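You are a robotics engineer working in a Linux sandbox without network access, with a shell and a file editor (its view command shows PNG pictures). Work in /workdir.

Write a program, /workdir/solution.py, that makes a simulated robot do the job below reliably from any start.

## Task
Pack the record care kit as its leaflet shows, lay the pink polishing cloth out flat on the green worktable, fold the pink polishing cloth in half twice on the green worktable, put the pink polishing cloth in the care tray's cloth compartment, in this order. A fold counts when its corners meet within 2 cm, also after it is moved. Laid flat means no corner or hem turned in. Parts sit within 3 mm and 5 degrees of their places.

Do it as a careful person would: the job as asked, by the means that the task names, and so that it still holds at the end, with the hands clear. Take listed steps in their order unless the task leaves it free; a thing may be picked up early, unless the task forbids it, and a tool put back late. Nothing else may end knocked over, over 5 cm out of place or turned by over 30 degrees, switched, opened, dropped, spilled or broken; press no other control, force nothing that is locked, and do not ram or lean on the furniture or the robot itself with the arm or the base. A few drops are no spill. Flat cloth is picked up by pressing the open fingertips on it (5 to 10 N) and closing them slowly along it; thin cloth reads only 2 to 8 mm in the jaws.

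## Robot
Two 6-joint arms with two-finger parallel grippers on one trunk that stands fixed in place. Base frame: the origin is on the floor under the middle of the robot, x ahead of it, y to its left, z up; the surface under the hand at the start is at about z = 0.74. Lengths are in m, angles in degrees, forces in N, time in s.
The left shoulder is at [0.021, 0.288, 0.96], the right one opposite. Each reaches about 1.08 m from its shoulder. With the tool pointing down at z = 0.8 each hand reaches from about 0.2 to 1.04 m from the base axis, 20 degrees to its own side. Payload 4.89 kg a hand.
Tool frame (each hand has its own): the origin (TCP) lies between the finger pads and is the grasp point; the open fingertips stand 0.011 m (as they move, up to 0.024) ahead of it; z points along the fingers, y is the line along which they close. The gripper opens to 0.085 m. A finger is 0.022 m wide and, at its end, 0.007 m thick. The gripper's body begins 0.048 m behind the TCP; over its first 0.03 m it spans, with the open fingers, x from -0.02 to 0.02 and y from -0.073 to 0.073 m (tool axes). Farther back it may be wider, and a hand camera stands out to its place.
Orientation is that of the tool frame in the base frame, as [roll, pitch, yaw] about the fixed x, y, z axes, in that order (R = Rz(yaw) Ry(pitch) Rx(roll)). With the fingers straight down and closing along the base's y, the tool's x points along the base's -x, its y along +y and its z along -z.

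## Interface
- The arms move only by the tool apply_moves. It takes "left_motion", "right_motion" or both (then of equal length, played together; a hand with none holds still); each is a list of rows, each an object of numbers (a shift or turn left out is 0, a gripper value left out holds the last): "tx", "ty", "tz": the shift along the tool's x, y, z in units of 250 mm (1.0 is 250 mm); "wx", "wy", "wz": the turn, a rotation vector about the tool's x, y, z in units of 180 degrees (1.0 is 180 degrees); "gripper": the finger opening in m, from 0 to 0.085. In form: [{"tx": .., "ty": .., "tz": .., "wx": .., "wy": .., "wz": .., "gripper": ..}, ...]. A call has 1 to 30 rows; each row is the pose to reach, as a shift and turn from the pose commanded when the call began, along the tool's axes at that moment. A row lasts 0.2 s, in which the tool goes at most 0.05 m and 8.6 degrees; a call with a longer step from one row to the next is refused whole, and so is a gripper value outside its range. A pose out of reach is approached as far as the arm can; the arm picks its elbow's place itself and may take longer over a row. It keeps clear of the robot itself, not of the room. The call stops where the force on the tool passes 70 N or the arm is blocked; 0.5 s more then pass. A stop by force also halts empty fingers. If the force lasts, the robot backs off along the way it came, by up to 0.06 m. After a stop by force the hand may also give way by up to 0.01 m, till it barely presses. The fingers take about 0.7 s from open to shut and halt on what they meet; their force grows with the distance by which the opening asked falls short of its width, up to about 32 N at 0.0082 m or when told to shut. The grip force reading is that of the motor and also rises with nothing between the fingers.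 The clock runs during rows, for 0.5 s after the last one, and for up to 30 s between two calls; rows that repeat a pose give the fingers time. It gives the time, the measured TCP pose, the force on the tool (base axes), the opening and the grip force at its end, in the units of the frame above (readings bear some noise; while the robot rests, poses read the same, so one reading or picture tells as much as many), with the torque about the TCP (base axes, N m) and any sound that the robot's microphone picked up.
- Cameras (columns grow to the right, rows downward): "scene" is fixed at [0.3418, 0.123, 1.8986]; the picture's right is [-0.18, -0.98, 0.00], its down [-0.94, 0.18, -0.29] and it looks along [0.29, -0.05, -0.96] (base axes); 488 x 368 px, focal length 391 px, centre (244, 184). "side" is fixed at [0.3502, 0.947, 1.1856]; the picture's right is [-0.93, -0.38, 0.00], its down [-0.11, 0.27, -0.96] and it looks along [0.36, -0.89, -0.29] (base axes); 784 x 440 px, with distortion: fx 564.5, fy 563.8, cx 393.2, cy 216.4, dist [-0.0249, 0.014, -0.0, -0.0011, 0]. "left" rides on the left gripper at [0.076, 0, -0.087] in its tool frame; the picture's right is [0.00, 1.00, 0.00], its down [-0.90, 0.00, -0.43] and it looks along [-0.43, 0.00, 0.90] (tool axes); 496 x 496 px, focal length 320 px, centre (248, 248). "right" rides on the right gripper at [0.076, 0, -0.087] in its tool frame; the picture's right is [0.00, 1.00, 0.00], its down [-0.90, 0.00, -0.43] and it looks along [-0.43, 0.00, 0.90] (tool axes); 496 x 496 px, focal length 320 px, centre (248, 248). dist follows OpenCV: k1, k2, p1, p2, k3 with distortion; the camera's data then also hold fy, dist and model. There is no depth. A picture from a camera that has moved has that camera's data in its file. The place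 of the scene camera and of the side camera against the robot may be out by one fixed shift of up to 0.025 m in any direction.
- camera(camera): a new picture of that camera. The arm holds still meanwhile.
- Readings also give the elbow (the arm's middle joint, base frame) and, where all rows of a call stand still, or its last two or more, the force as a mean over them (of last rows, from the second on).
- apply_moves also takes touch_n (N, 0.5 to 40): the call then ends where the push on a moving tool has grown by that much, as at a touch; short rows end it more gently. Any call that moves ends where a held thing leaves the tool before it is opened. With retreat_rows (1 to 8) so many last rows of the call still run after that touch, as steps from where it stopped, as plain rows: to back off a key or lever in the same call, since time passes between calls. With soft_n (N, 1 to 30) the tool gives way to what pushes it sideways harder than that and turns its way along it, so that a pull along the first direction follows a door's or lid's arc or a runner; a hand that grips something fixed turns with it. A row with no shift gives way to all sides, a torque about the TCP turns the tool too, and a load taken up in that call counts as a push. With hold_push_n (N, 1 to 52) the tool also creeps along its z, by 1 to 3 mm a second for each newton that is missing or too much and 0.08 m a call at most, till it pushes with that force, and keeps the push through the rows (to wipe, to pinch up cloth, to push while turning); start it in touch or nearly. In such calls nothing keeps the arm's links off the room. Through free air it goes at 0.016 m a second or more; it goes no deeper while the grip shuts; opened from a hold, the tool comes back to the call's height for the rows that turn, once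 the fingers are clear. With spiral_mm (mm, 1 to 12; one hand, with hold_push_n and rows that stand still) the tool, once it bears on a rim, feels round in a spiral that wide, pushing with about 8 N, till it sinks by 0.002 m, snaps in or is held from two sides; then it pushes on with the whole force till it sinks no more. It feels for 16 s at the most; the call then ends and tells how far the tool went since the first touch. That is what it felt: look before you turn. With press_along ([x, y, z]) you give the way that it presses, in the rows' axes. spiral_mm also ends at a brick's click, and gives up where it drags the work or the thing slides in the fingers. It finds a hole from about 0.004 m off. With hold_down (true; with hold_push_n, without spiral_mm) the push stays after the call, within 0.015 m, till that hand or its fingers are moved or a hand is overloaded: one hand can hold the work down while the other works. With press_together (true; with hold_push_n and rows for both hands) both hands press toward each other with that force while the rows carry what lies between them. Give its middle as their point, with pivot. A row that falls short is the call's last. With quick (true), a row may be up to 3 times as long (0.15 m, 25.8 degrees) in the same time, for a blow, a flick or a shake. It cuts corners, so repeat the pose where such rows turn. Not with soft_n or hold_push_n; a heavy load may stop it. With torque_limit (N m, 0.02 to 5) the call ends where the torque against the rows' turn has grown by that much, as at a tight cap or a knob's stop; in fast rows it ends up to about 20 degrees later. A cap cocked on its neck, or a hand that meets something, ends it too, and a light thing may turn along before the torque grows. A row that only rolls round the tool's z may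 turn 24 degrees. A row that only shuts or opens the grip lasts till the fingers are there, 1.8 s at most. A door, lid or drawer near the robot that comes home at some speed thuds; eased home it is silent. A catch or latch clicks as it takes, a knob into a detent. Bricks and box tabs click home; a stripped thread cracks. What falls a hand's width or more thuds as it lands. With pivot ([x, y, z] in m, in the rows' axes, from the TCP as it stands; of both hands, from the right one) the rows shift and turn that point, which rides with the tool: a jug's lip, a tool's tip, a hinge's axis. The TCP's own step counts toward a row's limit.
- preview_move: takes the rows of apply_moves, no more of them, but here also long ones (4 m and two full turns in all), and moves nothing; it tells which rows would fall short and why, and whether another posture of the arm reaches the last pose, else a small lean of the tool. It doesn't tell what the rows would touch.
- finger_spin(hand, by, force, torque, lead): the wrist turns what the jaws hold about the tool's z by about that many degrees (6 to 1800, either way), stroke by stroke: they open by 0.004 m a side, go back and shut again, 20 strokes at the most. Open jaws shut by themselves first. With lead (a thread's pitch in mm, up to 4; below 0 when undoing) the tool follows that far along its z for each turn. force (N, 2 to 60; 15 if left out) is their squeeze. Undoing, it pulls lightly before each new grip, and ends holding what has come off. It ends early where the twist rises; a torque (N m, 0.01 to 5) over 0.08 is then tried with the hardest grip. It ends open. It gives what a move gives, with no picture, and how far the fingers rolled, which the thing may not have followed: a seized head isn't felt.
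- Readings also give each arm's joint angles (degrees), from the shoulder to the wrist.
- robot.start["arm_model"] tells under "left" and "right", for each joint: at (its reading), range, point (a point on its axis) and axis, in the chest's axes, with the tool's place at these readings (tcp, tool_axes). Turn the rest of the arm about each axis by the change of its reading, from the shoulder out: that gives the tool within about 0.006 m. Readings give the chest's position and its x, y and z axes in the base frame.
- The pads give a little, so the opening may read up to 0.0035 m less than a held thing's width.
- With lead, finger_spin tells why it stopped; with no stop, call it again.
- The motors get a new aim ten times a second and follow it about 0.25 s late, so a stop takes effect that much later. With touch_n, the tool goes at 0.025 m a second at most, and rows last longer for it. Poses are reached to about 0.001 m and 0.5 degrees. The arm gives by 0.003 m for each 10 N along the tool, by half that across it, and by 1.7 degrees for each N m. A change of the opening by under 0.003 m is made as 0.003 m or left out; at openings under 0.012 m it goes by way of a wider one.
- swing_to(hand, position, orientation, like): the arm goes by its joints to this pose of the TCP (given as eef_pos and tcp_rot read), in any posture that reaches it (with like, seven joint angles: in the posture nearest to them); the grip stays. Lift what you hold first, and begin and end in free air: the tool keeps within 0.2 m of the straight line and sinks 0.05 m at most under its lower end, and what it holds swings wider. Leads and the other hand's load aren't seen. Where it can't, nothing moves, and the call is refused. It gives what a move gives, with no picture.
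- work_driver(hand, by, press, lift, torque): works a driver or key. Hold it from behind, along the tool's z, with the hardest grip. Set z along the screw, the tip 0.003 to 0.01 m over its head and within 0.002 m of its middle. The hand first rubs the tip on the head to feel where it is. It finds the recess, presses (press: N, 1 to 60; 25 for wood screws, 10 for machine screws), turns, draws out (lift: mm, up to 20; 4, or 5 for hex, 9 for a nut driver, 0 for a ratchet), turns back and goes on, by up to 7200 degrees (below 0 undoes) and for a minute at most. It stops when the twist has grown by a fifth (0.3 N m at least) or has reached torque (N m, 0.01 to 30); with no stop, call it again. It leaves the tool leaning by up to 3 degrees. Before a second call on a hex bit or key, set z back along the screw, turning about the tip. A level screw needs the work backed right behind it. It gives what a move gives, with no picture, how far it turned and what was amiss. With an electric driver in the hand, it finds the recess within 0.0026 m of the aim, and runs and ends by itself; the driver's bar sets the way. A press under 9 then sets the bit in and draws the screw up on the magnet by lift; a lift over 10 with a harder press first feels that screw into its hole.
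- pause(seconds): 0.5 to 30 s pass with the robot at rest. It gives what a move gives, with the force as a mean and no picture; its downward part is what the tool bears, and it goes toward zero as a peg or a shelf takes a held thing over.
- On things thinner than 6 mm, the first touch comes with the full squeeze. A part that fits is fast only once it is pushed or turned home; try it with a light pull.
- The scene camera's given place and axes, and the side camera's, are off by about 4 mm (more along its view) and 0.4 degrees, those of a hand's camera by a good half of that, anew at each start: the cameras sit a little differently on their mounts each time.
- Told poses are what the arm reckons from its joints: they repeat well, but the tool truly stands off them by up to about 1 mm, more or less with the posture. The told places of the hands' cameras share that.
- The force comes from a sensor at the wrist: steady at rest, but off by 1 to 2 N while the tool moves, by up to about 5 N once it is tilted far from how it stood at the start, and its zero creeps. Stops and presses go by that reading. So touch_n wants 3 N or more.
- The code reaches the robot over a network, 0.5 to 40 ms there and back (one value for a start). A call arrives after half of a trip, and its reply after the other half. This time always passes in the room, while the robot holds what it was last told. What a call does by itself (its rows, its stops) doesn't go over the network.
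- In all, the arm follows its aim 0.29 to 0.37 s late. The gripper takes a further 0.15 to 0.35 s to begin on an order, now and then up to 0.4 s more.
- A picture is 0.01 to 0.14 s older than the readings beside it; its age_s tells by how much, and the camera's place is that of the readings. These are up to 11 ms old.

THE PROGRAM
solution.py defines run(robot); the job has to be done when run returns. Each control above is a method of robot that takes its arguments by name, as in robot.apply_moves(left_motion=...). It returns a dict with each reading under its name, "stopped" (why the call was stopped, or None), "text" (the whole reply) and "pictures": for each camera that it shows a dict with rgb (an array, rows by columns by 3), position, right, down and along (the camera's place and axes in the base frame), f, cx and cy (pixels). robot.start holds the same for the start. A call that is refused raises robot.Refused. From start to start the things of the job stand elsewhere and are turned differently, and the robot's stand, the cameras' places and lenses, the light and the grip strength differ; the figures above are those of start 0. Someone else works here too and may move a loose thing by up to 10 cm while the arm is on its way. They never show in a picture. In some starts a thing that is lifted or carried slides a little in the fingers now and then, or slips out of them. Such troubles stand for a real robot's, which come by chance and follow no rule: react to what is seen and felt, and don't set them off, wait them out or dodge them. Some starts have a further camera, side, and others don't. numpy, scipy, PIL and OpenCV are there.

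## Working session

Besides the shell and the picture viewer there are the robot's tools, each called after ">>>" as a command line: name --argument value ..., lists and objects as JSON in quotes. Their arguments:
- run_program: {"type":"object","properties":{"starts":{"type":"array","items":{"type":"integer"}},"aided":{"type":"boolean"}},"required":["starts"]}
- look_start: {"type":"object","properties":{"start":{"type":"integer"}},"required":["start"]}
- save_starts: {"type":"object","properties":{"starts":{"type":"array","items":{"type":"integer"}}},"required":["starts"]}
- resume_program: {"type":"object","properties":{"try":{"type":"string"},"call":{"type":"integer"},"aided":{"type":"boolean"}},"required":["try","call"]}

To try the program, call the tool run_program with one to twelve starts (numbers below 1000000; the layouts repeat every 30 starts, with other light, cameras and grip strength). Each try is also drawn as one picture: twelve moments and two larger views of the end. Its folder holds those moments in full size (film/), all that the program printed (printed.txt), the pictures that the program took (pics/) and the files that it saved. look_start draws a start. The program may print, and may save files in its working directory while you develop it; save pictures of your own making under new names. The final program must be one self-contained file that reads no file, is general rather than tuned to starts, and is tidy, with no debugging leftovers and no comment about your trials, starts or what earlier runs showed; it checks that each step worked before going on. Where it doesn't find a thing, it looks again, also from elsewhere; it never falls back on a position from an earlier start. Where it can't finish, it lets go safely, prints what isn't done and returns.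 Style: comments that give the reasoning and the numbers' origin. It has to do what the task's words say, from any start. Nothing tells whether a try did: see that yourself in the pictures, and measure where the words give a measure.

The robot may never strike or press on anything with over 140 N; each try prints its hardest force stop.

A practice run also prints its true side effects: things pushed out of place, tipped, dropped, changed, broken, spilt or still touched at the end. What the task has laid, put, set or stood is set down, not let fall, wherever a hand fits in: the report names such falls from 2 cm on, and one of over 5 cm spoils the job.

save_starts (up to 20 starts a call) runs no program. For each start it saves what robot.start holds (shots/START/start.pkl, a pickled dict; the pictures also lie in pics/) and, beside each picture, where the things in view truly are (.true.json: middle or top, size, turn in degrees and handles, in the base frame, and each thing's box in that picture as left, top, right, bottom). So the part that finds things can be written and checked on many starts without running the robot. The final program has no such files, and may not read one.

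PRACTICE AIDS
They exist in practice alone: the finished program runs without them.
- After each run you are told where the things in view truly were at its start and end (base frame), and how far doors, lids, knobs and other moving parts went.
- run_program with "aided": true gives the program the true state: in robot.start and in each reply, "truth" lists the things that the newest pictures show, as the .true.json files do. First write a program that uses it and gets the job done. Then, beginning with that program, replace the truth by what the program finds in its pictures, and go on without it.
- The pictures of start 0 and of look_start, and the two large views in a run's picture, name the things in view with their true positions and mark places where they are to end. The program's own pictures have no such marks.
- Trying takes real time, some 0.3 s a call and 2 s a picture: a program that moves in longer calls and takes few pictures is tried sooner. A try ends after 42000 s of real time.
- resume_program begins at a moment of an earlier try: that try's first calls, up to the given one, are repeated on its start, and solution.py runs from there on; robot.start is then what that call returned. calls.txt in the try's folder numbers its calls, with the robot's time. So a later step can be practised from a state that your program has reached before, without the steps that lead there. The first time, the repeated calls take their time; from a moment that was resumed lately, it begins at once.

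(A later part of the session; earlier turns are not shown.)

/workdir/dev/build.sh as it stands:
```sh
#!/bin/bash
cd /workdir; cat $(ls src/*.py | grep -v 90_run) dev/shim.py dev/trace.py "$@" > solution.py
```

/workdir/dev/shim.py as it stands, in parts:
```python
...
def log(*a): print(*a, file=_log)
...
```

```bash
cd /workdir; dev/build.sh dev/p1.py; python dev/mock.py 0 | tail -3; cat > dev/res.sh <<'E'
#!/bin/bash
cd /workdir/runs; for d in $1_start*; do echo "== $d $(grep -c 'left the tool' $d/log.txt) slips, $(grep -c '^> pack' $d/log.txt) goes, $(grep -c spiral $d/log.txt) spirals, $(grep -c '^> set_down' $d/log.txt) setdowns, $(grep -c 'is_seated.*False' $d/log.txt) unseated, $(grep -c TRAYOFF $d/log.txt) trayoff"; grep -h -A12 CRASH $d/log.txt | grep -v '^ \[' | cut -c1-200; grep -hE "GIVEUP|RESULT" $d/log.txt | grep -v 'seated: \[\]' | cut -c1-260; done
E
chmod +x dev/res.sh
```

```text
Traceback (most recent call last):
  File "/workdir/dev/mock.py", line 42, in <module>
    runpy.run_path('/workdir/solution.py')['run'](r); print('mock ok, sim time',round(r.t))
    ~~~~~~~~~~~~~~^^^^^^^^^^^^^^^^^^^^^^^^
  File "/workdir/solution.py", line 1534, in <module>
    trace(Packer, 'pack', 'pick', 'insert', 'set_down', 'recover', 'all_seated', 'look_over', enter=True)
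    ~~~~~^^^^^^^^^^^^^^^^^^^^^^^^^^^^^^^^^^^^^^^^^^^^^^^^^^^^^^^^^^^^^^^^^^^^^^^^^^^^^^^^^^^^^^^^^^^^^^^^
  File "/workdir/solution.py", line 1524, in trace
    else: setattr(owner, name, wrap_(getattr(owner, name)))
                                     ~~~~~~~^^^^^^^^^^^^^
AttributeError: type object 'Packer' has no attribute 'recover'
```

>>> run_program --starts '[8,16,21,23,12,28,13,1]' --aided true

```text
start 8: the program crashed; ended at 0 s after 0 calls; force stops 0; side effects: none; picture: runs/015_start8/film.png
truly, at the start (base frame, m): record care tray middle [0.577, -0.2, 0.761], turned -90.0 degrees; blue cleaner bottle middle [0.428, 0.098, 0.758], turned -180.0 degrees; orange cleaner bottle middle [0.43, -0.385, 0.776], turned -93.0 degrees; yellow stylus brush middle [0.43, -0.082, 0.774], turned -90.0 degrees; silver record weight middle [0.322, -0.013, 0.766], turned 14.0 degrees; black stylus scale middle [0.359, -0.427, 0.758], turned -156.0 degrees; walnut record brush middle [0.365, -0.24, 0.765], turned -94.0 degrees; green bubble level middle [0.32, -0.086, 0.756], turned -101.0 degrees; brass spindle adapter middle [0.43, -0.31, 0.765], turned -88.0 degrees; red stylus box middle [0.42, -0.128, 0.762], turned -131.0 degrees; purple stylus gel pot middle [0.433, -0.232, 0.762], turned -95.0 degrees; pink polishing cloth middle [0.675, 0.321, 0.756], its own corners [[0.704, 0.432, 0.742], [0.715, 0.345, 0.744], [0.736, 0.227, 0.741], [0.58, 0.34, 0.741]], 33% lying open; green worktable top [0.62, -0.18, 0.74], turned -90.0 degrees; care tray's cloth compartment top [0.577, -0.079, 0.755], turned -90.0 degrees; care kit leaflet middle [1.008, 0.258, 0.975], turned -90.0 degrees; box leaflet middle [0.995, -0.63, 0.975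], turned -90.0 degrees
truly, at the end (base frame, m): record care tray middle [0.577, -0.2, 0.761], turned -90.0 degrees; blue cleaner bottle middle [0.428, 0.098, 0.758], turned -180.0 degrees; orange cleaner bottle middle [0.43, -0.385, 0.776], turned -93.0 degrees; yellow stylus brush middle [0.43, -0.082, 0.774], turned -90.0 degrees; silver record weight middle [0.322, -0.013, 0.766], turned 14.0 degrees; black stylus scale middle [0.359, -0.427, 0.758], turned -156.0 degrees; walnut record brush middle [0.365, -0.24, 0.765], turned -94.0 degrees; green bubble level middle [0.32, -0.086, 0.756], turned -101.0 degrees; brass spindle adapter middle [0.43, -0.31, 0.765], turned -88.0 degrees; red stylus box middle [0.42, -0.128, 0.762], turned -131.0 degrees; purple stylus gel pot middle [0.433, -0.232, 0.762], turned -95.0 degrees; pink polishing cloth middle [0.675, 0.321, 0.756], its own corners [[0.704, 0.432, 0.742], [0.715, 0.345, 0.744], [0.736, 0.227, 0.741], [0.58, 0.34, 0.741]], 33% lying open; green worktable top [0.62, -0.18, 0.74], turned -90.0 degrees; care tray's cloth compartment top [0.577, -0.079, 0.755], turned -90.0 degrees; care kit leaflet middle [1.008, 0.258, 0.975], turned -90.0 degrees; box leaflet middle [0.995, -0.63, 0.975], turned -90.0 degrees
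Traceback (most recent call last):
  File "solution.py", line 1534, in <module>
    trace(Packer, 'pack', 'pick', 'insert', 'set_down', 'recover', 'all_seated', 'look_over', enter=True)
    ~~~~~^^^^^^^^^^^^^^^^^^^^^^^^^^^^^^^^^^^^^^^^^^^^^^^^^^^^^^^^^^^^^^^^^^^^^^^^^^^^^^^^^^^^^^^^^^^^^^^^
  File "solution.py", line 1524, in trace
    else: setattr(owner, name, wrap_(getattr(owner, name)))
                                     ~~~~~~~^^^^^^^^^^^^^
AttributeError: type object 'Packer' has no attribute 'recover'

start 16: the program crashed; ended at 0 s after 0 calls; force stops 0; side effects: none; picture: runs/015_start16/film.png
truly, at the start (base frame, m): record care tray middle [0.727, -0.2, 0.761], turned -90.0 degrees; blue cleaner bottle middle [0.475, 0.09, 0.758], turned 4.0 degrees; orange cleaner bottle middle [0.58, -0.385, 0.776], turned -93.0 degrees; yellow stylus brush middle [0.58, -0.082, 0.774], turned -90.0 degrees; silver record weight middle [0.653, 0.105, 0.759], turned -23.0 degrees; black stylus scale middle [0.512, -0.399, 0.76], turned -34.0 degrees; walnut record brush middle [0.515, -0.24, 0.765], turned -94.0 degrees; green bubble level middle [0.536, -0.089, 0.76], turned 7.0 degrees; brass spindle adapter middle [0.58, -0.31, 0.765], turned -88.0 degrees; red stylus box middle [0.574, -0.174, 0.762], turned 171.0 degrees; purple stylus gel pot middle [0.583, -0.232, 0.762], turned -95.0 degrees; pink polishing cloth middle [0.897, 0.384, 0.759], its own corners [[0.852, 0.467, 0.741], [0.892, 0.393, 0.741], [0.991, 0.353, 0.742], [0.855, 0.368, 0.741]], 28% lying open; green worktable top [0.77, -0.18, 0.74], turned -90.0 degrees; care tray's cloth compartment top [0.727, -0.079, 0.755], turned -90.0 degrees; beige work board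 middle [0.655, -0.2, 0.744], turned -90.0 degrees
truly, at the end (base frame, m): record care tray middle [0.727, -0.2, 0.761], turned -90.0 degrees; blue cleaner bottle middle [0.475, 0.09, 0.758], turned 4.0 degrees; orange cleaner bottle middle [0.58, -0.385, 0.776], turned -93.0 degrees; yellow stylus brush middle [0.58, -0.082, 0.774], turned -90.0 degrees; silver record weight middle [0.653, 0.105, 0.759], turned -23.0 degrees; black stylus scale middle [0.512, -0.399, 0.76], turned -34.0 degrees; walnut record brush middle [0.515, -0.24, 0.765], turned -94.0 degrees; green bubble level middle [0.536, -0.089, 0.76], turned 7.0 degrees; brass spindle adapter middle [0.58, -0.31, 0.765], turned -88.0 degrees; red stylus box middle [0.574, -0.174, 0.762], turned 171.0 degrees; purple stylus gel pot middle [0.583, -0.232, 0.762], turned -95.0 degrees; pink polishing cloth middle [0.897, 0.384, 0.759], its own corners [[0.852, 0.467, 0.741], [0.892, 0.393, 0.741], [0.991, 0.353, 0.742], [0.855, 0.368, 0.741]], 28% lying open; green worktable top [0.77, -0.18, 0.74], turned -90.0 degrees; care tray's cloth compartment top [0.727, -0.079, 0.755], turned -90.0 degrees; beige work board middle [0.655, -0.2, 0.744], turned -90.0 degrees
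Traceback (most recent call last):
  File "solution.py", line 1534, in <module>
    trace(Packer, 'pack', 'pick', 'insert', 'set_down', 'recover', 'all_seated', 'look_over', enter=True)
    ~~~~~^^^^^^^^^^^^^^^^^^^^^^^^^^^^^^^^^^^^^^^^^^^^^^^^^^^^^^^^^^^^^^^^^^^^^^^^^^^^^^^^^^^^^^^^^^^^^^^^
  File "solution.py", line 1524, in trace
    else: setattr(owner, name, wrap_(getattr(owner, name)))
                                     ~~~~~~~^^^^^^^^^^^^^
AttributeError: type object 'Packer' has no attribute 'recover'

start 21: the program crashed; ended at 0 s after 0 calls; force stops 0; side effects: none; picture: runs/015_start21/film.png
truly, at the start (base frame, m): record care tray middle [0.677, -0.15, 0.761], turned -90.0 degrees; blue cleaner bottle middle [0.475, 0.14, 0.758], turned -178.0 degrees; orange cleaner bottle middle [0.53, -0.335, 0.776], turned -93.0 degrees; yellow stylus brush middle [0.523, -0.01, 0.774], turned -2.0 degrees; silver record weight middle [0.601, 0.123, 0.759], turned 86.0 degrees; black stylus scale middle [0.465, -0.315, 0.76], turned -84.0 degrees; walnut record brush middle [0.465, -0.19, 0.765], turned -94.0 degrees; green bubble level middle [0.418, -0.024, 0.756], turned -60.0 degrees; brass spindle adapter middle [0.53, -0.26, 0.765], turned -88.0 degrees; red stylus box middle [0.53, -0.098, 0.762], turned -85.0 degrees; purple stylus gel pot middle [0.539, -0.174, 0.762], turned -9.0 degrees; pink polishing cloth middle [0.772, 0.362, 0.758], its own corners [[0.782, 0.467, 0.741], [0.788, 0.376, 0.741], [0.846, 0.293, 0.741], [0.676, 0.363, 0.741]], 31% lying open; green worktable top [0.72, -0.13, 0.74], turned -90.0 degrees; care tray's cloth compartment top [0.677, -0.029, 0.755], turned -90.0 degrees; beige work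 board middle [0.605, -0.15, 0.744], turned -90.0 degrees; care kit leaflet middle [1.102, 0.312, 0.975], turned -91.0 degrees
truly, at the end (base frame, m): record care tray middle [0.677, -0.15, 0.761], turned -90.0 degrees; blue cleaner bottle middle [0.475, 0.14, 0.758], turned -178.0 degrees; orange cleaner bottle middle [0.53, -0.335, 0.776], turned -93.0 degrees; yellow stylus brush middle [0.523, -0.01, 0.774], turned -2.0 degrees; silver record weight middle [0.601, 0.123, 0.759], turned 86.0 degrees; black stylus scale middle [0.465, -0.315, 0.76], turned -84.0 degrees; walnut record brush middle [0.465, -0.19, 0.765], turned -94.0 degrees; green bubble level middle [0.418, -0.024, 0.756], turned -60.0 degrees; brass spindle adapter middle [0.53, -0.26, 0.765], turned -88.0 degrees; red stylus box middle [0.53, -0.098, 0.762], turned -85.0 degrees; purple stylus gel pot middle [0.539, -0.174, 0.762], turned -9.0 degrees; pink polishing cloth middle [0.772, 0.362, 0.758], its own corners [[0.782, 0.467, 0.741], [0.788, 0.376, 0.741], [0.846, 0.293, 0.741], [0.676, 0.363, 0.741]], 31% lying open; green worktable top [0.72, -0.13, 0.74], turned -90.0 degrees; care tray's cloth compartment top [0.677, -0.029, 0.755], turned -90.0 degrees; beige work board middle [0.605, -0.15, 0.744], turned -90.0 degrees; care kit leaflet middle [1.102, 0.312, 0.975], turned -91.0 degrees
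Traceback (most recent call last):
  File "solution.py", line 1534, in <module>
    trace(Packer, 'pack', 'pick', 'insert', 'set_down', 'recover', 'all_seated', 'look_over', enter=True)
    ~~~~~^^^^^^^^^^^^^^^^^^^^^^^^^^^^^^^^^^^^^^^^^^^^^^^^^^^^^^^^^^^^^^^^^^^^^^^^^^^^^^^^^^^^^^^^^^^^^^^^
  File "solution.py", line 1524, in trace
    else: setattr(owner, name, wrap_(getattr(owner, name)))
                                     ~~~~~~~^^^^^^^^^^^^^
AttributeError: type object 'Packer' has no attribute 'recover'

start 23: the program crashed; ended at 0 s after 0 calls; force stops 0; side effects: none; picture: runs/015_start23/film.png
truly, at the start (base frame, m): record care tray middle [0.577, -0.3, 0.761], turned -90.0 degrees; blue cleaner bottle middle [0.332, -0.013, 0.758], turned -179.0 degrees; orange cleaner bottle middle [0.431, -0.51, 0.776], turned 12.0 degrees; yellow stylus brush middle [0.455, -0.167, 0.774], turned 38.0 degrees; silver record weight middle [0.428, 0.013, 0.759], turned 177.0 degrees; black stylus scale middle [0.357, -0.509, 0.76], turned -161.0 degrees; walnut record brush middle [0.365, -0.34, 0.765], turned -94.0 degrees; green bubble level middle [0.357, -0.2, 0.76], turned 4.0 degrees; brass spindle adapter middle [0.43, -0.41, 0.765], turned -88.0 degrees; red stylus box middle [0.443, -0.277, 0.762], turned -9.0 degrees; purple stylus gel pot middle [0.431, -0.346, 0.762], turned 177.0 degrees; pink polishing cloth middle [0.735, 0.251, 0.76], its own corners [[0.726, 0.357, 0.742], [0.747, 0.272, 0.741], [0.82, 0.189, 0.741], [0.645, 0.243, 0.741]], 30% lying open; green worktable top [0.62, -0.28, 0.74], turned -90.0 degrees; care tray's cloth compartment top [0.577, -0.179, 0.755], turned -90.0 degrees; beige work board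 middle [0.505, -0.3, 0.744], turned -90.0 degrees
truly, at the end (base frame, m): record care tray middle [0.577, -0.3, 0.761], turned -90.0 degrees; blue cleaner bottle middle [0.332, -0.013, 0.758], turned -179.0 degrees; orange cleaner bottle middle [0.431, -0.51, 0.776], turned 12.0 degrees; yellow stylus brush middle [0.455, -0.167, 0.774], turned 38.0 degrees; silver record weight middle [0.428, 0.013, 0.759], turned 177.0 degrees; black stylus scale middle [0.357, -0.509, 0.76], turned -161.0 degrees; walnut record brush middle [0.365, -0.34, 0.765], turned -94.0 degrees; green bubble level middle [0.357, -0.2, 0.76], turned 4.0 degrees; brass spindle adapter middle [0.43, -0.41, 0.765], turned -88.0 degrees; red stylus box middle [0.443, -0.277, 0.762], turned -9.0 degrees; purple stylus gel pot middle [0.431, -0.346, 0.762], turned 177.0 degrees; pink polishing cloth middle [0.735, 0.251, 0.76], its own corners [[0.726, 0.357, 0.742], [0.747, 0.272, 0.741], [0.82, 0.189, 0.741], [0.645, 0.243, 0.741]], 30% lying open; green worktable top [0.62, -0.28, 0.74], turned -90.0 degrees; care tray's cloth compartment top [0.577, -0.179, 0.755], turned -90.0 degrees; beige work board middle [0.505, -0.3, 0.744], turned -90.0 degrees
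Traceback (most recent call last):
  File "solution.py", line 1534, in <module>
    trace(Packer, 'pack', 'pick', 'insert', 'set_down', 'recover', 'all_seated', 'look_over', enter=True)
    ~~~~~^^^^^^^^^^^^^^^^^^^^^^^^^^^^^^^^^^^^^^^^^^^^^^^^^^^^^^^^^^^^^^^^^^^^^^^^^^^^^^^^^^^^^^^^^^^^^^^^
  File "solution.py", line 1524, in trace
    else: setattr(owner, name, wrap_(getattr(owner, name)))
                                     ~~~~~~~^^^^^^^^^^^^^
AttributeError: type object 'Packer' has no attribute 'recover'

start 12: the program crashed; ended at 0 s after 0 calls; force stops 0; side effects: none; picture: runs/015_start12/film.png
truly, at the start (base frame, m): record care tray middle [0.534, -0.21, 0.761], turned 95.0 degrees; blue cleaner bottle middle [0.466, 0.149, 0.788], turned -174.0 degrees; orange cleaner bottle middle [0.38, -0.335, 0.776], turned -93.0 degrees; yellow stylus brush middle [0.366, -0.007, 0.774], turned -1.0 degrees; silver record weight middle [0.306, 0.046, 0.768], turned -168.0 degrees; black stylus scale middle [0.315, -0.315, 0.76], turned -84.0 degrees; walnut record brush middle [0.315, -0.19, 0.765], turned -94.0 degrees; green bubble level middle [0.289, -0.069, 0.76], turned 53.0 degrees; brass spindle adapter middle [0.38, -0.26, 0.765], turned -88.0 degrees; red stylus box middle [0.38, -0.098, 0.762], turned -85.0 degrees; purple stylus gel pot middle [0.383, -0.182, 0.762], turned -95.0 degrees; pink polishing cloth middle [0.549, 0.414, 0.759], its own corners [[0.546, 0.527, 0.743], [0.581, 0.445, 0.741], [0.633, 0.349, 0.741], [0.474, 0.373, 0.741]], 30% lying open; green worktable top [0.57, -0.13, 0.74], turned -90.0 degrees; care tray's cloth compartment top [0.544, -0.33, 0.755], turned 95.0 degrees; beige work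 board middle [0.455, -0.15, 0.744], turned -90.0 degrees
truly, at the end (base frame, m): record care tray middle [0.534, -0.21, 0.761], turned 95.0 degrees; blue cleaner bottle middle [0.466, 0.149, 0.788], turned -174.0 degrees; orange cleaner bottle middle [0.38, -0.335, 0.776], turned -93.0 degrees; yellow stylus brush middle [0.366, -0.007, 0.774], turned -1.0 degrees; silver record weight middle [0.306, 0.046, 0.768], turned -168.0 degrees; black stylus scale middle [0.315, -0.315, 0.76], turned -84.0 degrees; walnut record brush middle [0.315, -0.19, 0.765], turned -94.0 degrees; green bubble level middle [0.289, -0.069, 0.76], turned 53.0 degrees; brass spindle adapter middle [0.38, -0.26, 0.765], turned -88.0 degrees; red stylus box middle [0.38, -0.098, 0.762], turned -85.0 degrees; purple stylus gel pot middle [0.383, -0.182, 0.762], turned -95.0 degrees; pink polishing cloth middle [0.549, 0.414, 0.759], its own corners [[0.546, 0.527, 0.743], [0.581, 0.445, 0.741], [0.633, 0.349, 0.741], [0.474, 0.373, 0.741]], 30% lying open; green worktable top [0.57, -0.13, 0.74], turned -90.0 degrees; care tray's cloth compartment top [0.544, -0.33, 0.755], turned 95.0 degrees; beige work board middle [0.455, -0.15, 0.744], turned -90.0 degrees
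Traceback (most recent call last):
  File "solution.py", line 1534, in <module>
    trace(Packer, 'pack', 'pick', 'insert', 'set_down', 'recover', 'all_seated', 'look_over', enter=True)
    ~~~~~^^^^^^^^^^^^^^^^^^^^^^^^^^^^^^^^^^^^^^^^^^^^^^^^^^^^^^^^^^^^^^^^^^^^^^^^^^^^^^^^^^^^^^^^^^^^^^^^
  File "solution.py", line 1524, in trace
    else: setattr(owner, name, wrap_(getattr(owner, name)))
                                     ~~~~~~~^^^^^^^^^^^^^
AttributeError: type object 'Packer' has no attribute 'recover'

start 28: the program crashed; ended at 0 s after 0 calls; force stops 0; side effects: none; picture: runs/015_start28/film.png
truly, at the start (base frame, m): record care tray middle [0.62, -0.322, 0.761], turned 88.0 degrees; blue cleaner bottle middle [0.474, 0.126, 0.788], turned -115.0 degrees; orange cleaner bottle middle [0.489, -0.342, 0.776], turned 34.0 degrees; yellow stylus brush middle [0.484, -0.027, 0.774], turned -91.0 degrees; silver record weight middle [0.373, 0.142, 0.759], turned 5.0 degrees; black stylus scale middle [0.435, -0.363, 0.76], turned -85.0 degrees; walnut record brush middle [0.416, -0.184, 0.765], turned -95.0 degrees; green bubble level middle [0.418, -0.069, 0.76], turned -92.0 degrees; brass spindle adapter middle [0.479, -0.255, 0.765], turned -89.0 degrees; red stylus box middle [0.486, -0.122, 0.762], turned -24.0 degrees; purple stylus gel pot middle [0.484, -0.177, 0.762], turned -96.0 degrees; pink polishing cloth middle [0.744, 0.413, 0.757], its own corners [[0.705, 0.526, 0.741], [0.757, 0.467, 0.743], [0.851, 0.405, 0.741], [0.665, 0.339, 0.741]], 35% lying open; green worktable top [0.67, -0.13, 0.74], turned -90.0 degrees; care tray's cloth compartment top [0.617, -0.442, 0.755], turned 88.0 degrees; beige work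 board middle [0.556, -0.146, 0.744], turned -91.0 degrees; care kit leaflet middle [1.045, 0.289, 0.975], turned -89.0 degrees
truly, at the end (base frame, m): record care tray middle [0.62, -0.322, 0.761], turned 88.0 degrees; blue cleaner bottle middle [0.474, 0.126, 0.788], turned -115.0 degrees; orange cleaner bottle middle [0.489, -0.342, 0.776], turned 34.0 degrees; yellow stylus brush middle [0.484, -0.027, 0.774], turned -91.0 degrees; silver record weight middle [0.373, 0.142, 0.759], turned 5.0 degrees; black stylus scale middle [0.435, -0.363, 0.76], turned -85.0 degrees; walnut record brush middle [0.416, -0.184, 0.765], turned -95.0 degrees; green bubble level middle [0.418, -0.069, 0.76], turned -92.0 degrees; brass spindle adapter middle [0.479, -0.255, 0.765], turned -89.0 degrees; red stylus box middle [0.486, -0.122, 0.762], turned -24.0 degrees; purple stylus gel pot middle [0.484, -0.177, 0.762], turned -96.0 degrees; pink polishing cloth middle [0.744, 0.413, 0.757], its own corners [[0.705, 0.526, 0.741], [0.757, 0.467, 0.743], [0.851, 0.405, 0.741], [0.665, 0.339, 0.741]], 35% lying open; green worktable top [0.67, -0.13, 0.74], turned -90.0 degrees; care tray's cloth compartment top [0.617, -0.442, 0.755], turned 88.0 degrees; beige work board middle [0.556, -0.146, 0.744], turned -91.0 degrees; care kit leaflet middle [1.045, 0.289, 0.975], turned -89.0 degrees
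Traceback (most recent call last):
  File "solution.py", line 1534, in <module>
    trace(Packer, 'pack', 'pick', 'insert', 'set_down', 'recover', 'all_seated', 'look_over', enter=True)
    ~~~~~^^^^^^^^^^^^^^^^^^^^^^^^^^^^^^^^^^^^^^^^^^^^^^^^^^^^^^^^^^^^^^^^^^^^^^^^^^^^^^^^^^^^^^^^^^^^^^^^
  File "solution.py", line 1524, in trace
    else: setattr(owner, name, wrap_(getattr(owner, name)))
                                     ~~~~~~~^^^^^^^^^^^^^
AttributeError: type object 'Packer' has no attribute 'recover'

start 13: the program crashed; ended at 0 s after 0 calls; force stops 0; side effects: none; picture: runs/015_start13/film.png
truly, at the start (base frame, m): record care tray middle [0.627, -0.25, 0.761], turned -90.0 degrees; blue cleaner bottle middle [0.515, 0.022, 0.788], turned 137.0 degrees; orange cleaner bottle middle [0.491, -0.442, 0.776], turned -176.0 degrees; yellow stylus brush middle [0.48, -0.132, 0.774], turned -90.0 degrees; silver record weight middle [0.389, -0.107, 0.768], turned 171.0 degrees; black stylus scale middle [0.408, -0.485, 0.756], turned 180.0 degrees; walnut record brush middle [0.415, -0.29, 0.765], turned -94.0 degrees; green bubble level middle [0.392, -0.18, 0.76], turned 19.0 degrees; brass spindle adapter middle [0.48, -0.36, 0.765], turned -88.0 degrees; red stylus box middle [0.493, -0.195, 0.762], turned -111.0 degrees; purple stylus gel pot middle [0.487, -0.292, 0.762], turned 122.0 degrees; pink polishing cloth middle [0.679, 0.285, 0.757], its own corners [[0.685, 0.404, 0.741], [0.703, 0.303, 0.741], [0.764, 0.221, 0.741], [0.58, 0.271, 0.741]], 33% lying open; green worktable top [0.67, -0.23, 0.74], turned -90.0 degrees; care tray's cloth compartment top [0.627, -0.129, 0.755], turned -90.0 degrees; beige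 work board middle [0.555, -0.25, 0.744], turned -90.0 degrees
truly, at the end (base frame, m): record care tray middle [0.627, -0.25, 0.761], turned -90.0 degrees; blue cleaner bottle middle [0.515, 0.022, 0.788], turned 137.0 degrees; orange cleaner bottle middle [0.491, -0.442, 0.776], turned -176.0 degrees; yellow stylus brush middle [0.48, -0.132, 0.774], turned -90.0 degrees; silver record weight middle [0.389, -0.107, 0.768], turned 171.0 degrees; black stylus scale middle [0.408, -0.485, 0.756], turned 180.0 degrees; walnut record brush middle [0.415, -0.29, 0.765], turned -94.0 degrees; green bubble level middle [0.392, -0.18, 0.76], turned 19.0 degrees; brass spindle adapter middle [0.48, -0.36, 0.765], turned -88.0 degrees; red stylus box middle [0.493, -0.195, 0.762], turned -111.0 degrees; purple stylus gel pot middle [0.487, -0.292, 0.762], turned 122.0 degrees; pink polishing cloth middle [0.679, 0.285, 0.757], its own corners [[0.685, 0.404, 0.741], [0.703, 0.303, 0.741], [0.764, 0.221, 0.741], [0.58, 0.271, 0.741]], 33% lying open; green worktable top [0.67, -0.23, 0.74], turned -90.0 degrees; care tray's cloth compartment top [0.627, -0.129, 0.755], turned -90.0 degrees; beige work board middle [0.555, -0.25, 0.744], turned -90.0 degrees
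Traceback (most recent call last):
  File "solution.py", line 1534, in <module>
    trace(Packer, 'pack', 'pick', 'insert', 'set_down', 'recover', 'all_seated', 'look_over', enter=True)
    ~~~~~^^^^^^^^^^^^^^^^^^^^^^^^^^^^^^^^^^^^^^^^^^^^^^^^^^^^^^^^^^^^^^^^^^^^^^^^^^^^^^^^^^^^^^^^^^^^^^^^
  File "solution.py", line 1524, in trace
    else: setattr(owner, name, wrap_(getattr(owner, name)))
                                     ~~~~~~~^^^^^^^^^^^^^
AttributeError: type object 'Packer' has no attribute 'recover'

start 1: the program crashed; ended at 0 s after 0 calls; force stops 0; side effects: none; picture: runs/015_start1/film.png
truly, at the start (base frame, m): record care tray middle [0.677, -0.2, 0.761], turned -90.0 degrees; blue cleaner bottle middle [0.556, 0.121, 0.788], turned 67.0 degrees; orange cleaner bottle middle [0.53, -0.385, 0.776], turned -93.0 degrees; yellow stylus brush middle [0.53, -0.082, 0.774], turned -90.0 degrees; silver record weight middle [0.446, -0.027, 0.768], turned 152.0 degrees; black stylus scale middle [0.465, -0.365, 0.76], turned -84.0 degrees; walnut record brush middle [0.461, -0.23, 0.765], turned -104.0 degrees; green bubble level middle [0.478, -0.118, 0.76], turned -64.0 degrees; brass spindle adapter middle [0.53, -0.31, 0.765], turned -88.0 degrees; red stylus box middle [0.53, -0.148, 0.762], turned -85.0 degrees; purple stylus gel pot middle [0.533, -0.232, 0.762], turned -95.0 degrees; pink polishing cloth middle [0.75, 0.341, 0.758], its own corners [[0.762, 0.466, 0.76], [0.75, 0.364, 0.741], [0.83, 0.269, 0.741], [0.659, 0.335, 0.741]], 32% lying open; green worktable top [0.72, -0.18, 0.74], turned -90.0 degrees; care tray's cloth compartment top [0.677, -0.079, 0.755], turned -90.0 degrees; beige work board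 middle [0.605, -0.2, 0.744], turned -90.0 degrees; yellow kids t-shirt middle [0.833, -0.736, 0.772], its own corners (two of the hem, then the upper outer ends) [[0.754, -0.74, 0.741], [0.826, -0.732, 0.741], [0.882, -0.834, 0.741], [0.778, -0.659, 0.741]], the middle of its top edge [0.917, -0.758, 0.745], 20% lying open
truly, at the end (base frame, m): record care tray middle [0.677, -0.2, 0.761], turned -90.0 degrees; blue cleaner bottle middle [0.556, 0.121, 0.788], turned 67.0 degrees; orange cleaner bottle middle [0.53, -0.385, 0.776], turned -93.0 degrees; yellow stylus brush middle [0.53, -0.082, 0.774], turned -90.0 degrees; silver record weight middle [0.446, -0.027, 0.768], turned 152.0 degrees; black stylus scale middle [0.465, -0.365, 0.76], turned -84.0 degrees; walnut record brush middle [0.461, -0.23, 0.765], turned -104.0 degrees; green bubble level middle [0.478, -0.118, 0.76], turned -64.0 degrees; brass spindle adapter middle [0.53, -0.31, 0.765], turned -88.0 degrees; red stylus box middle [0.53, -0.148, 0.762], turned -85.0 degrees; purple stylus gel pot middle [0.533, -0.232, 0.762], turned -95.0 degrees; pink polishing cloth middle [0.75, 0.341, 0.758], its own corners [[0.762, 0.466, 0.76], [0.75, 0.364, 0.741], [0.83, 0.269, 0.741], [0.659, 0.335, 0.741]], 32% lying open; green worktable top [0.72, -0.18, 0.74], turned -90.0 degrees; care tray's cloth compartment top [0.677, -0.079, 0.755], turned -90.0 degrees; beige work board middle [0.605, -0.2, 0.744], turned -90.0 degrees; yellow kids t-shirt middle [0.833, -0.736, 0.772], its own corners (two of the hem, then the upper outer ends) [[0.754, -0.74, 0.741], [0.826, -0.732, 0.741], [0.882, -0.834, 0.741], [0.778, -0.659, 0.741]], the middle of its top edge [0.917, -0.758, 0.745], 20% lying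 open
Traceback (most recent call last):
  File "solution.py", line 1534, in <module>
    trace(Packer, 'pack', 'pick', 'insert', 'set_down', 'recover', 'all_seated', 'look_over', enter=True)
    ~~~~~^^^^^^^^^^^^^^^^^^^^^^^^^^^^^^^^^^^^^^^^^^^^^^^^^^^^^^^^^^^^^^^^^^^^^^^^^^^^^^^^^^^^^^^^^^^^^^^^
  File "solution.py", line 1524, in trace
    else: setattr(owner, name, wrap_(getattr(owner, name)))
                                     ~~~~~~~^^^^^^^^^^^^^
AttributeError: type object 'Packer' has no attribute 'recover'
```

```bash
cd /workdir; dev/res.sh 015; grep -h HELD runs/015_*/log.txt | awk '{$1="";print}' | sed 's/  */ /g' | cut -c1-90 | column -c 200 | head -50
```

```text
== 015_start1 0 slips, 0 goes, 0 spirals, 0 setdowns, 0 unseated, 0 trayoff
== 015_start12 0 slips, 0 goes, 0 spirals, 0 setdowns, 0 unseated, 0 trayoff
== 015_start13 0 slips, 0 goes, 0 spirals, 0 setdowns, 0 unseated, 0 trayoff
== 015_start16 0 slips, 0 goes, 0 spirals, 0 setdowns, 0 unseated, 0 trayoff
== 015_start21 0 slips, 0 goes, 0 spirals, 0 setdowns, 0 unseated, 0 trayoff
== 015_start23 0 slips, 0 goes, 0 spirals, 0 setdowns, 0 unseated, 0 trayoff
== 015_start28 0 slips, 0 goes, 0 spirals, 0 setdowns, 0 unseated, 0 trayoff
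== 015_start8 0 slips, 0 goes, 0 spirals, 0 setdowns, 0 unseated, 0 trayoffbash: column: command not found
```

```bash
cd /workdir; rm -rf runs/015_*; n=$(grep -n "^trace(Packer" dev/trace.py | head -1 | cut -d: -f1); head -n $((n-1)) dev/trace.py > /tmp/t.py && mv /tmp/t.py dev/trace.py; tail -3 dev/trace.py; dev/build.sh dev/p1.py; python dev/mock.py 0 | tail -3; python -m pyflakes solution.py 2>&1 | head; python -m pylint --version 2>&1 | head -1
```

```text
        q = TRUTH.get(TN[p.name])
        if q and (dist(p.middle(T @ p.pocket), q['centre']) > 0.003 or q['tilt'] > 4): bad.append((p.name, q['centre'], q['tilt']))
    log('RESULT parts not seated:', bad)
mock ok, sim time 21
python3.13: No module named pyflakes
python3.13: No module named pylint
```

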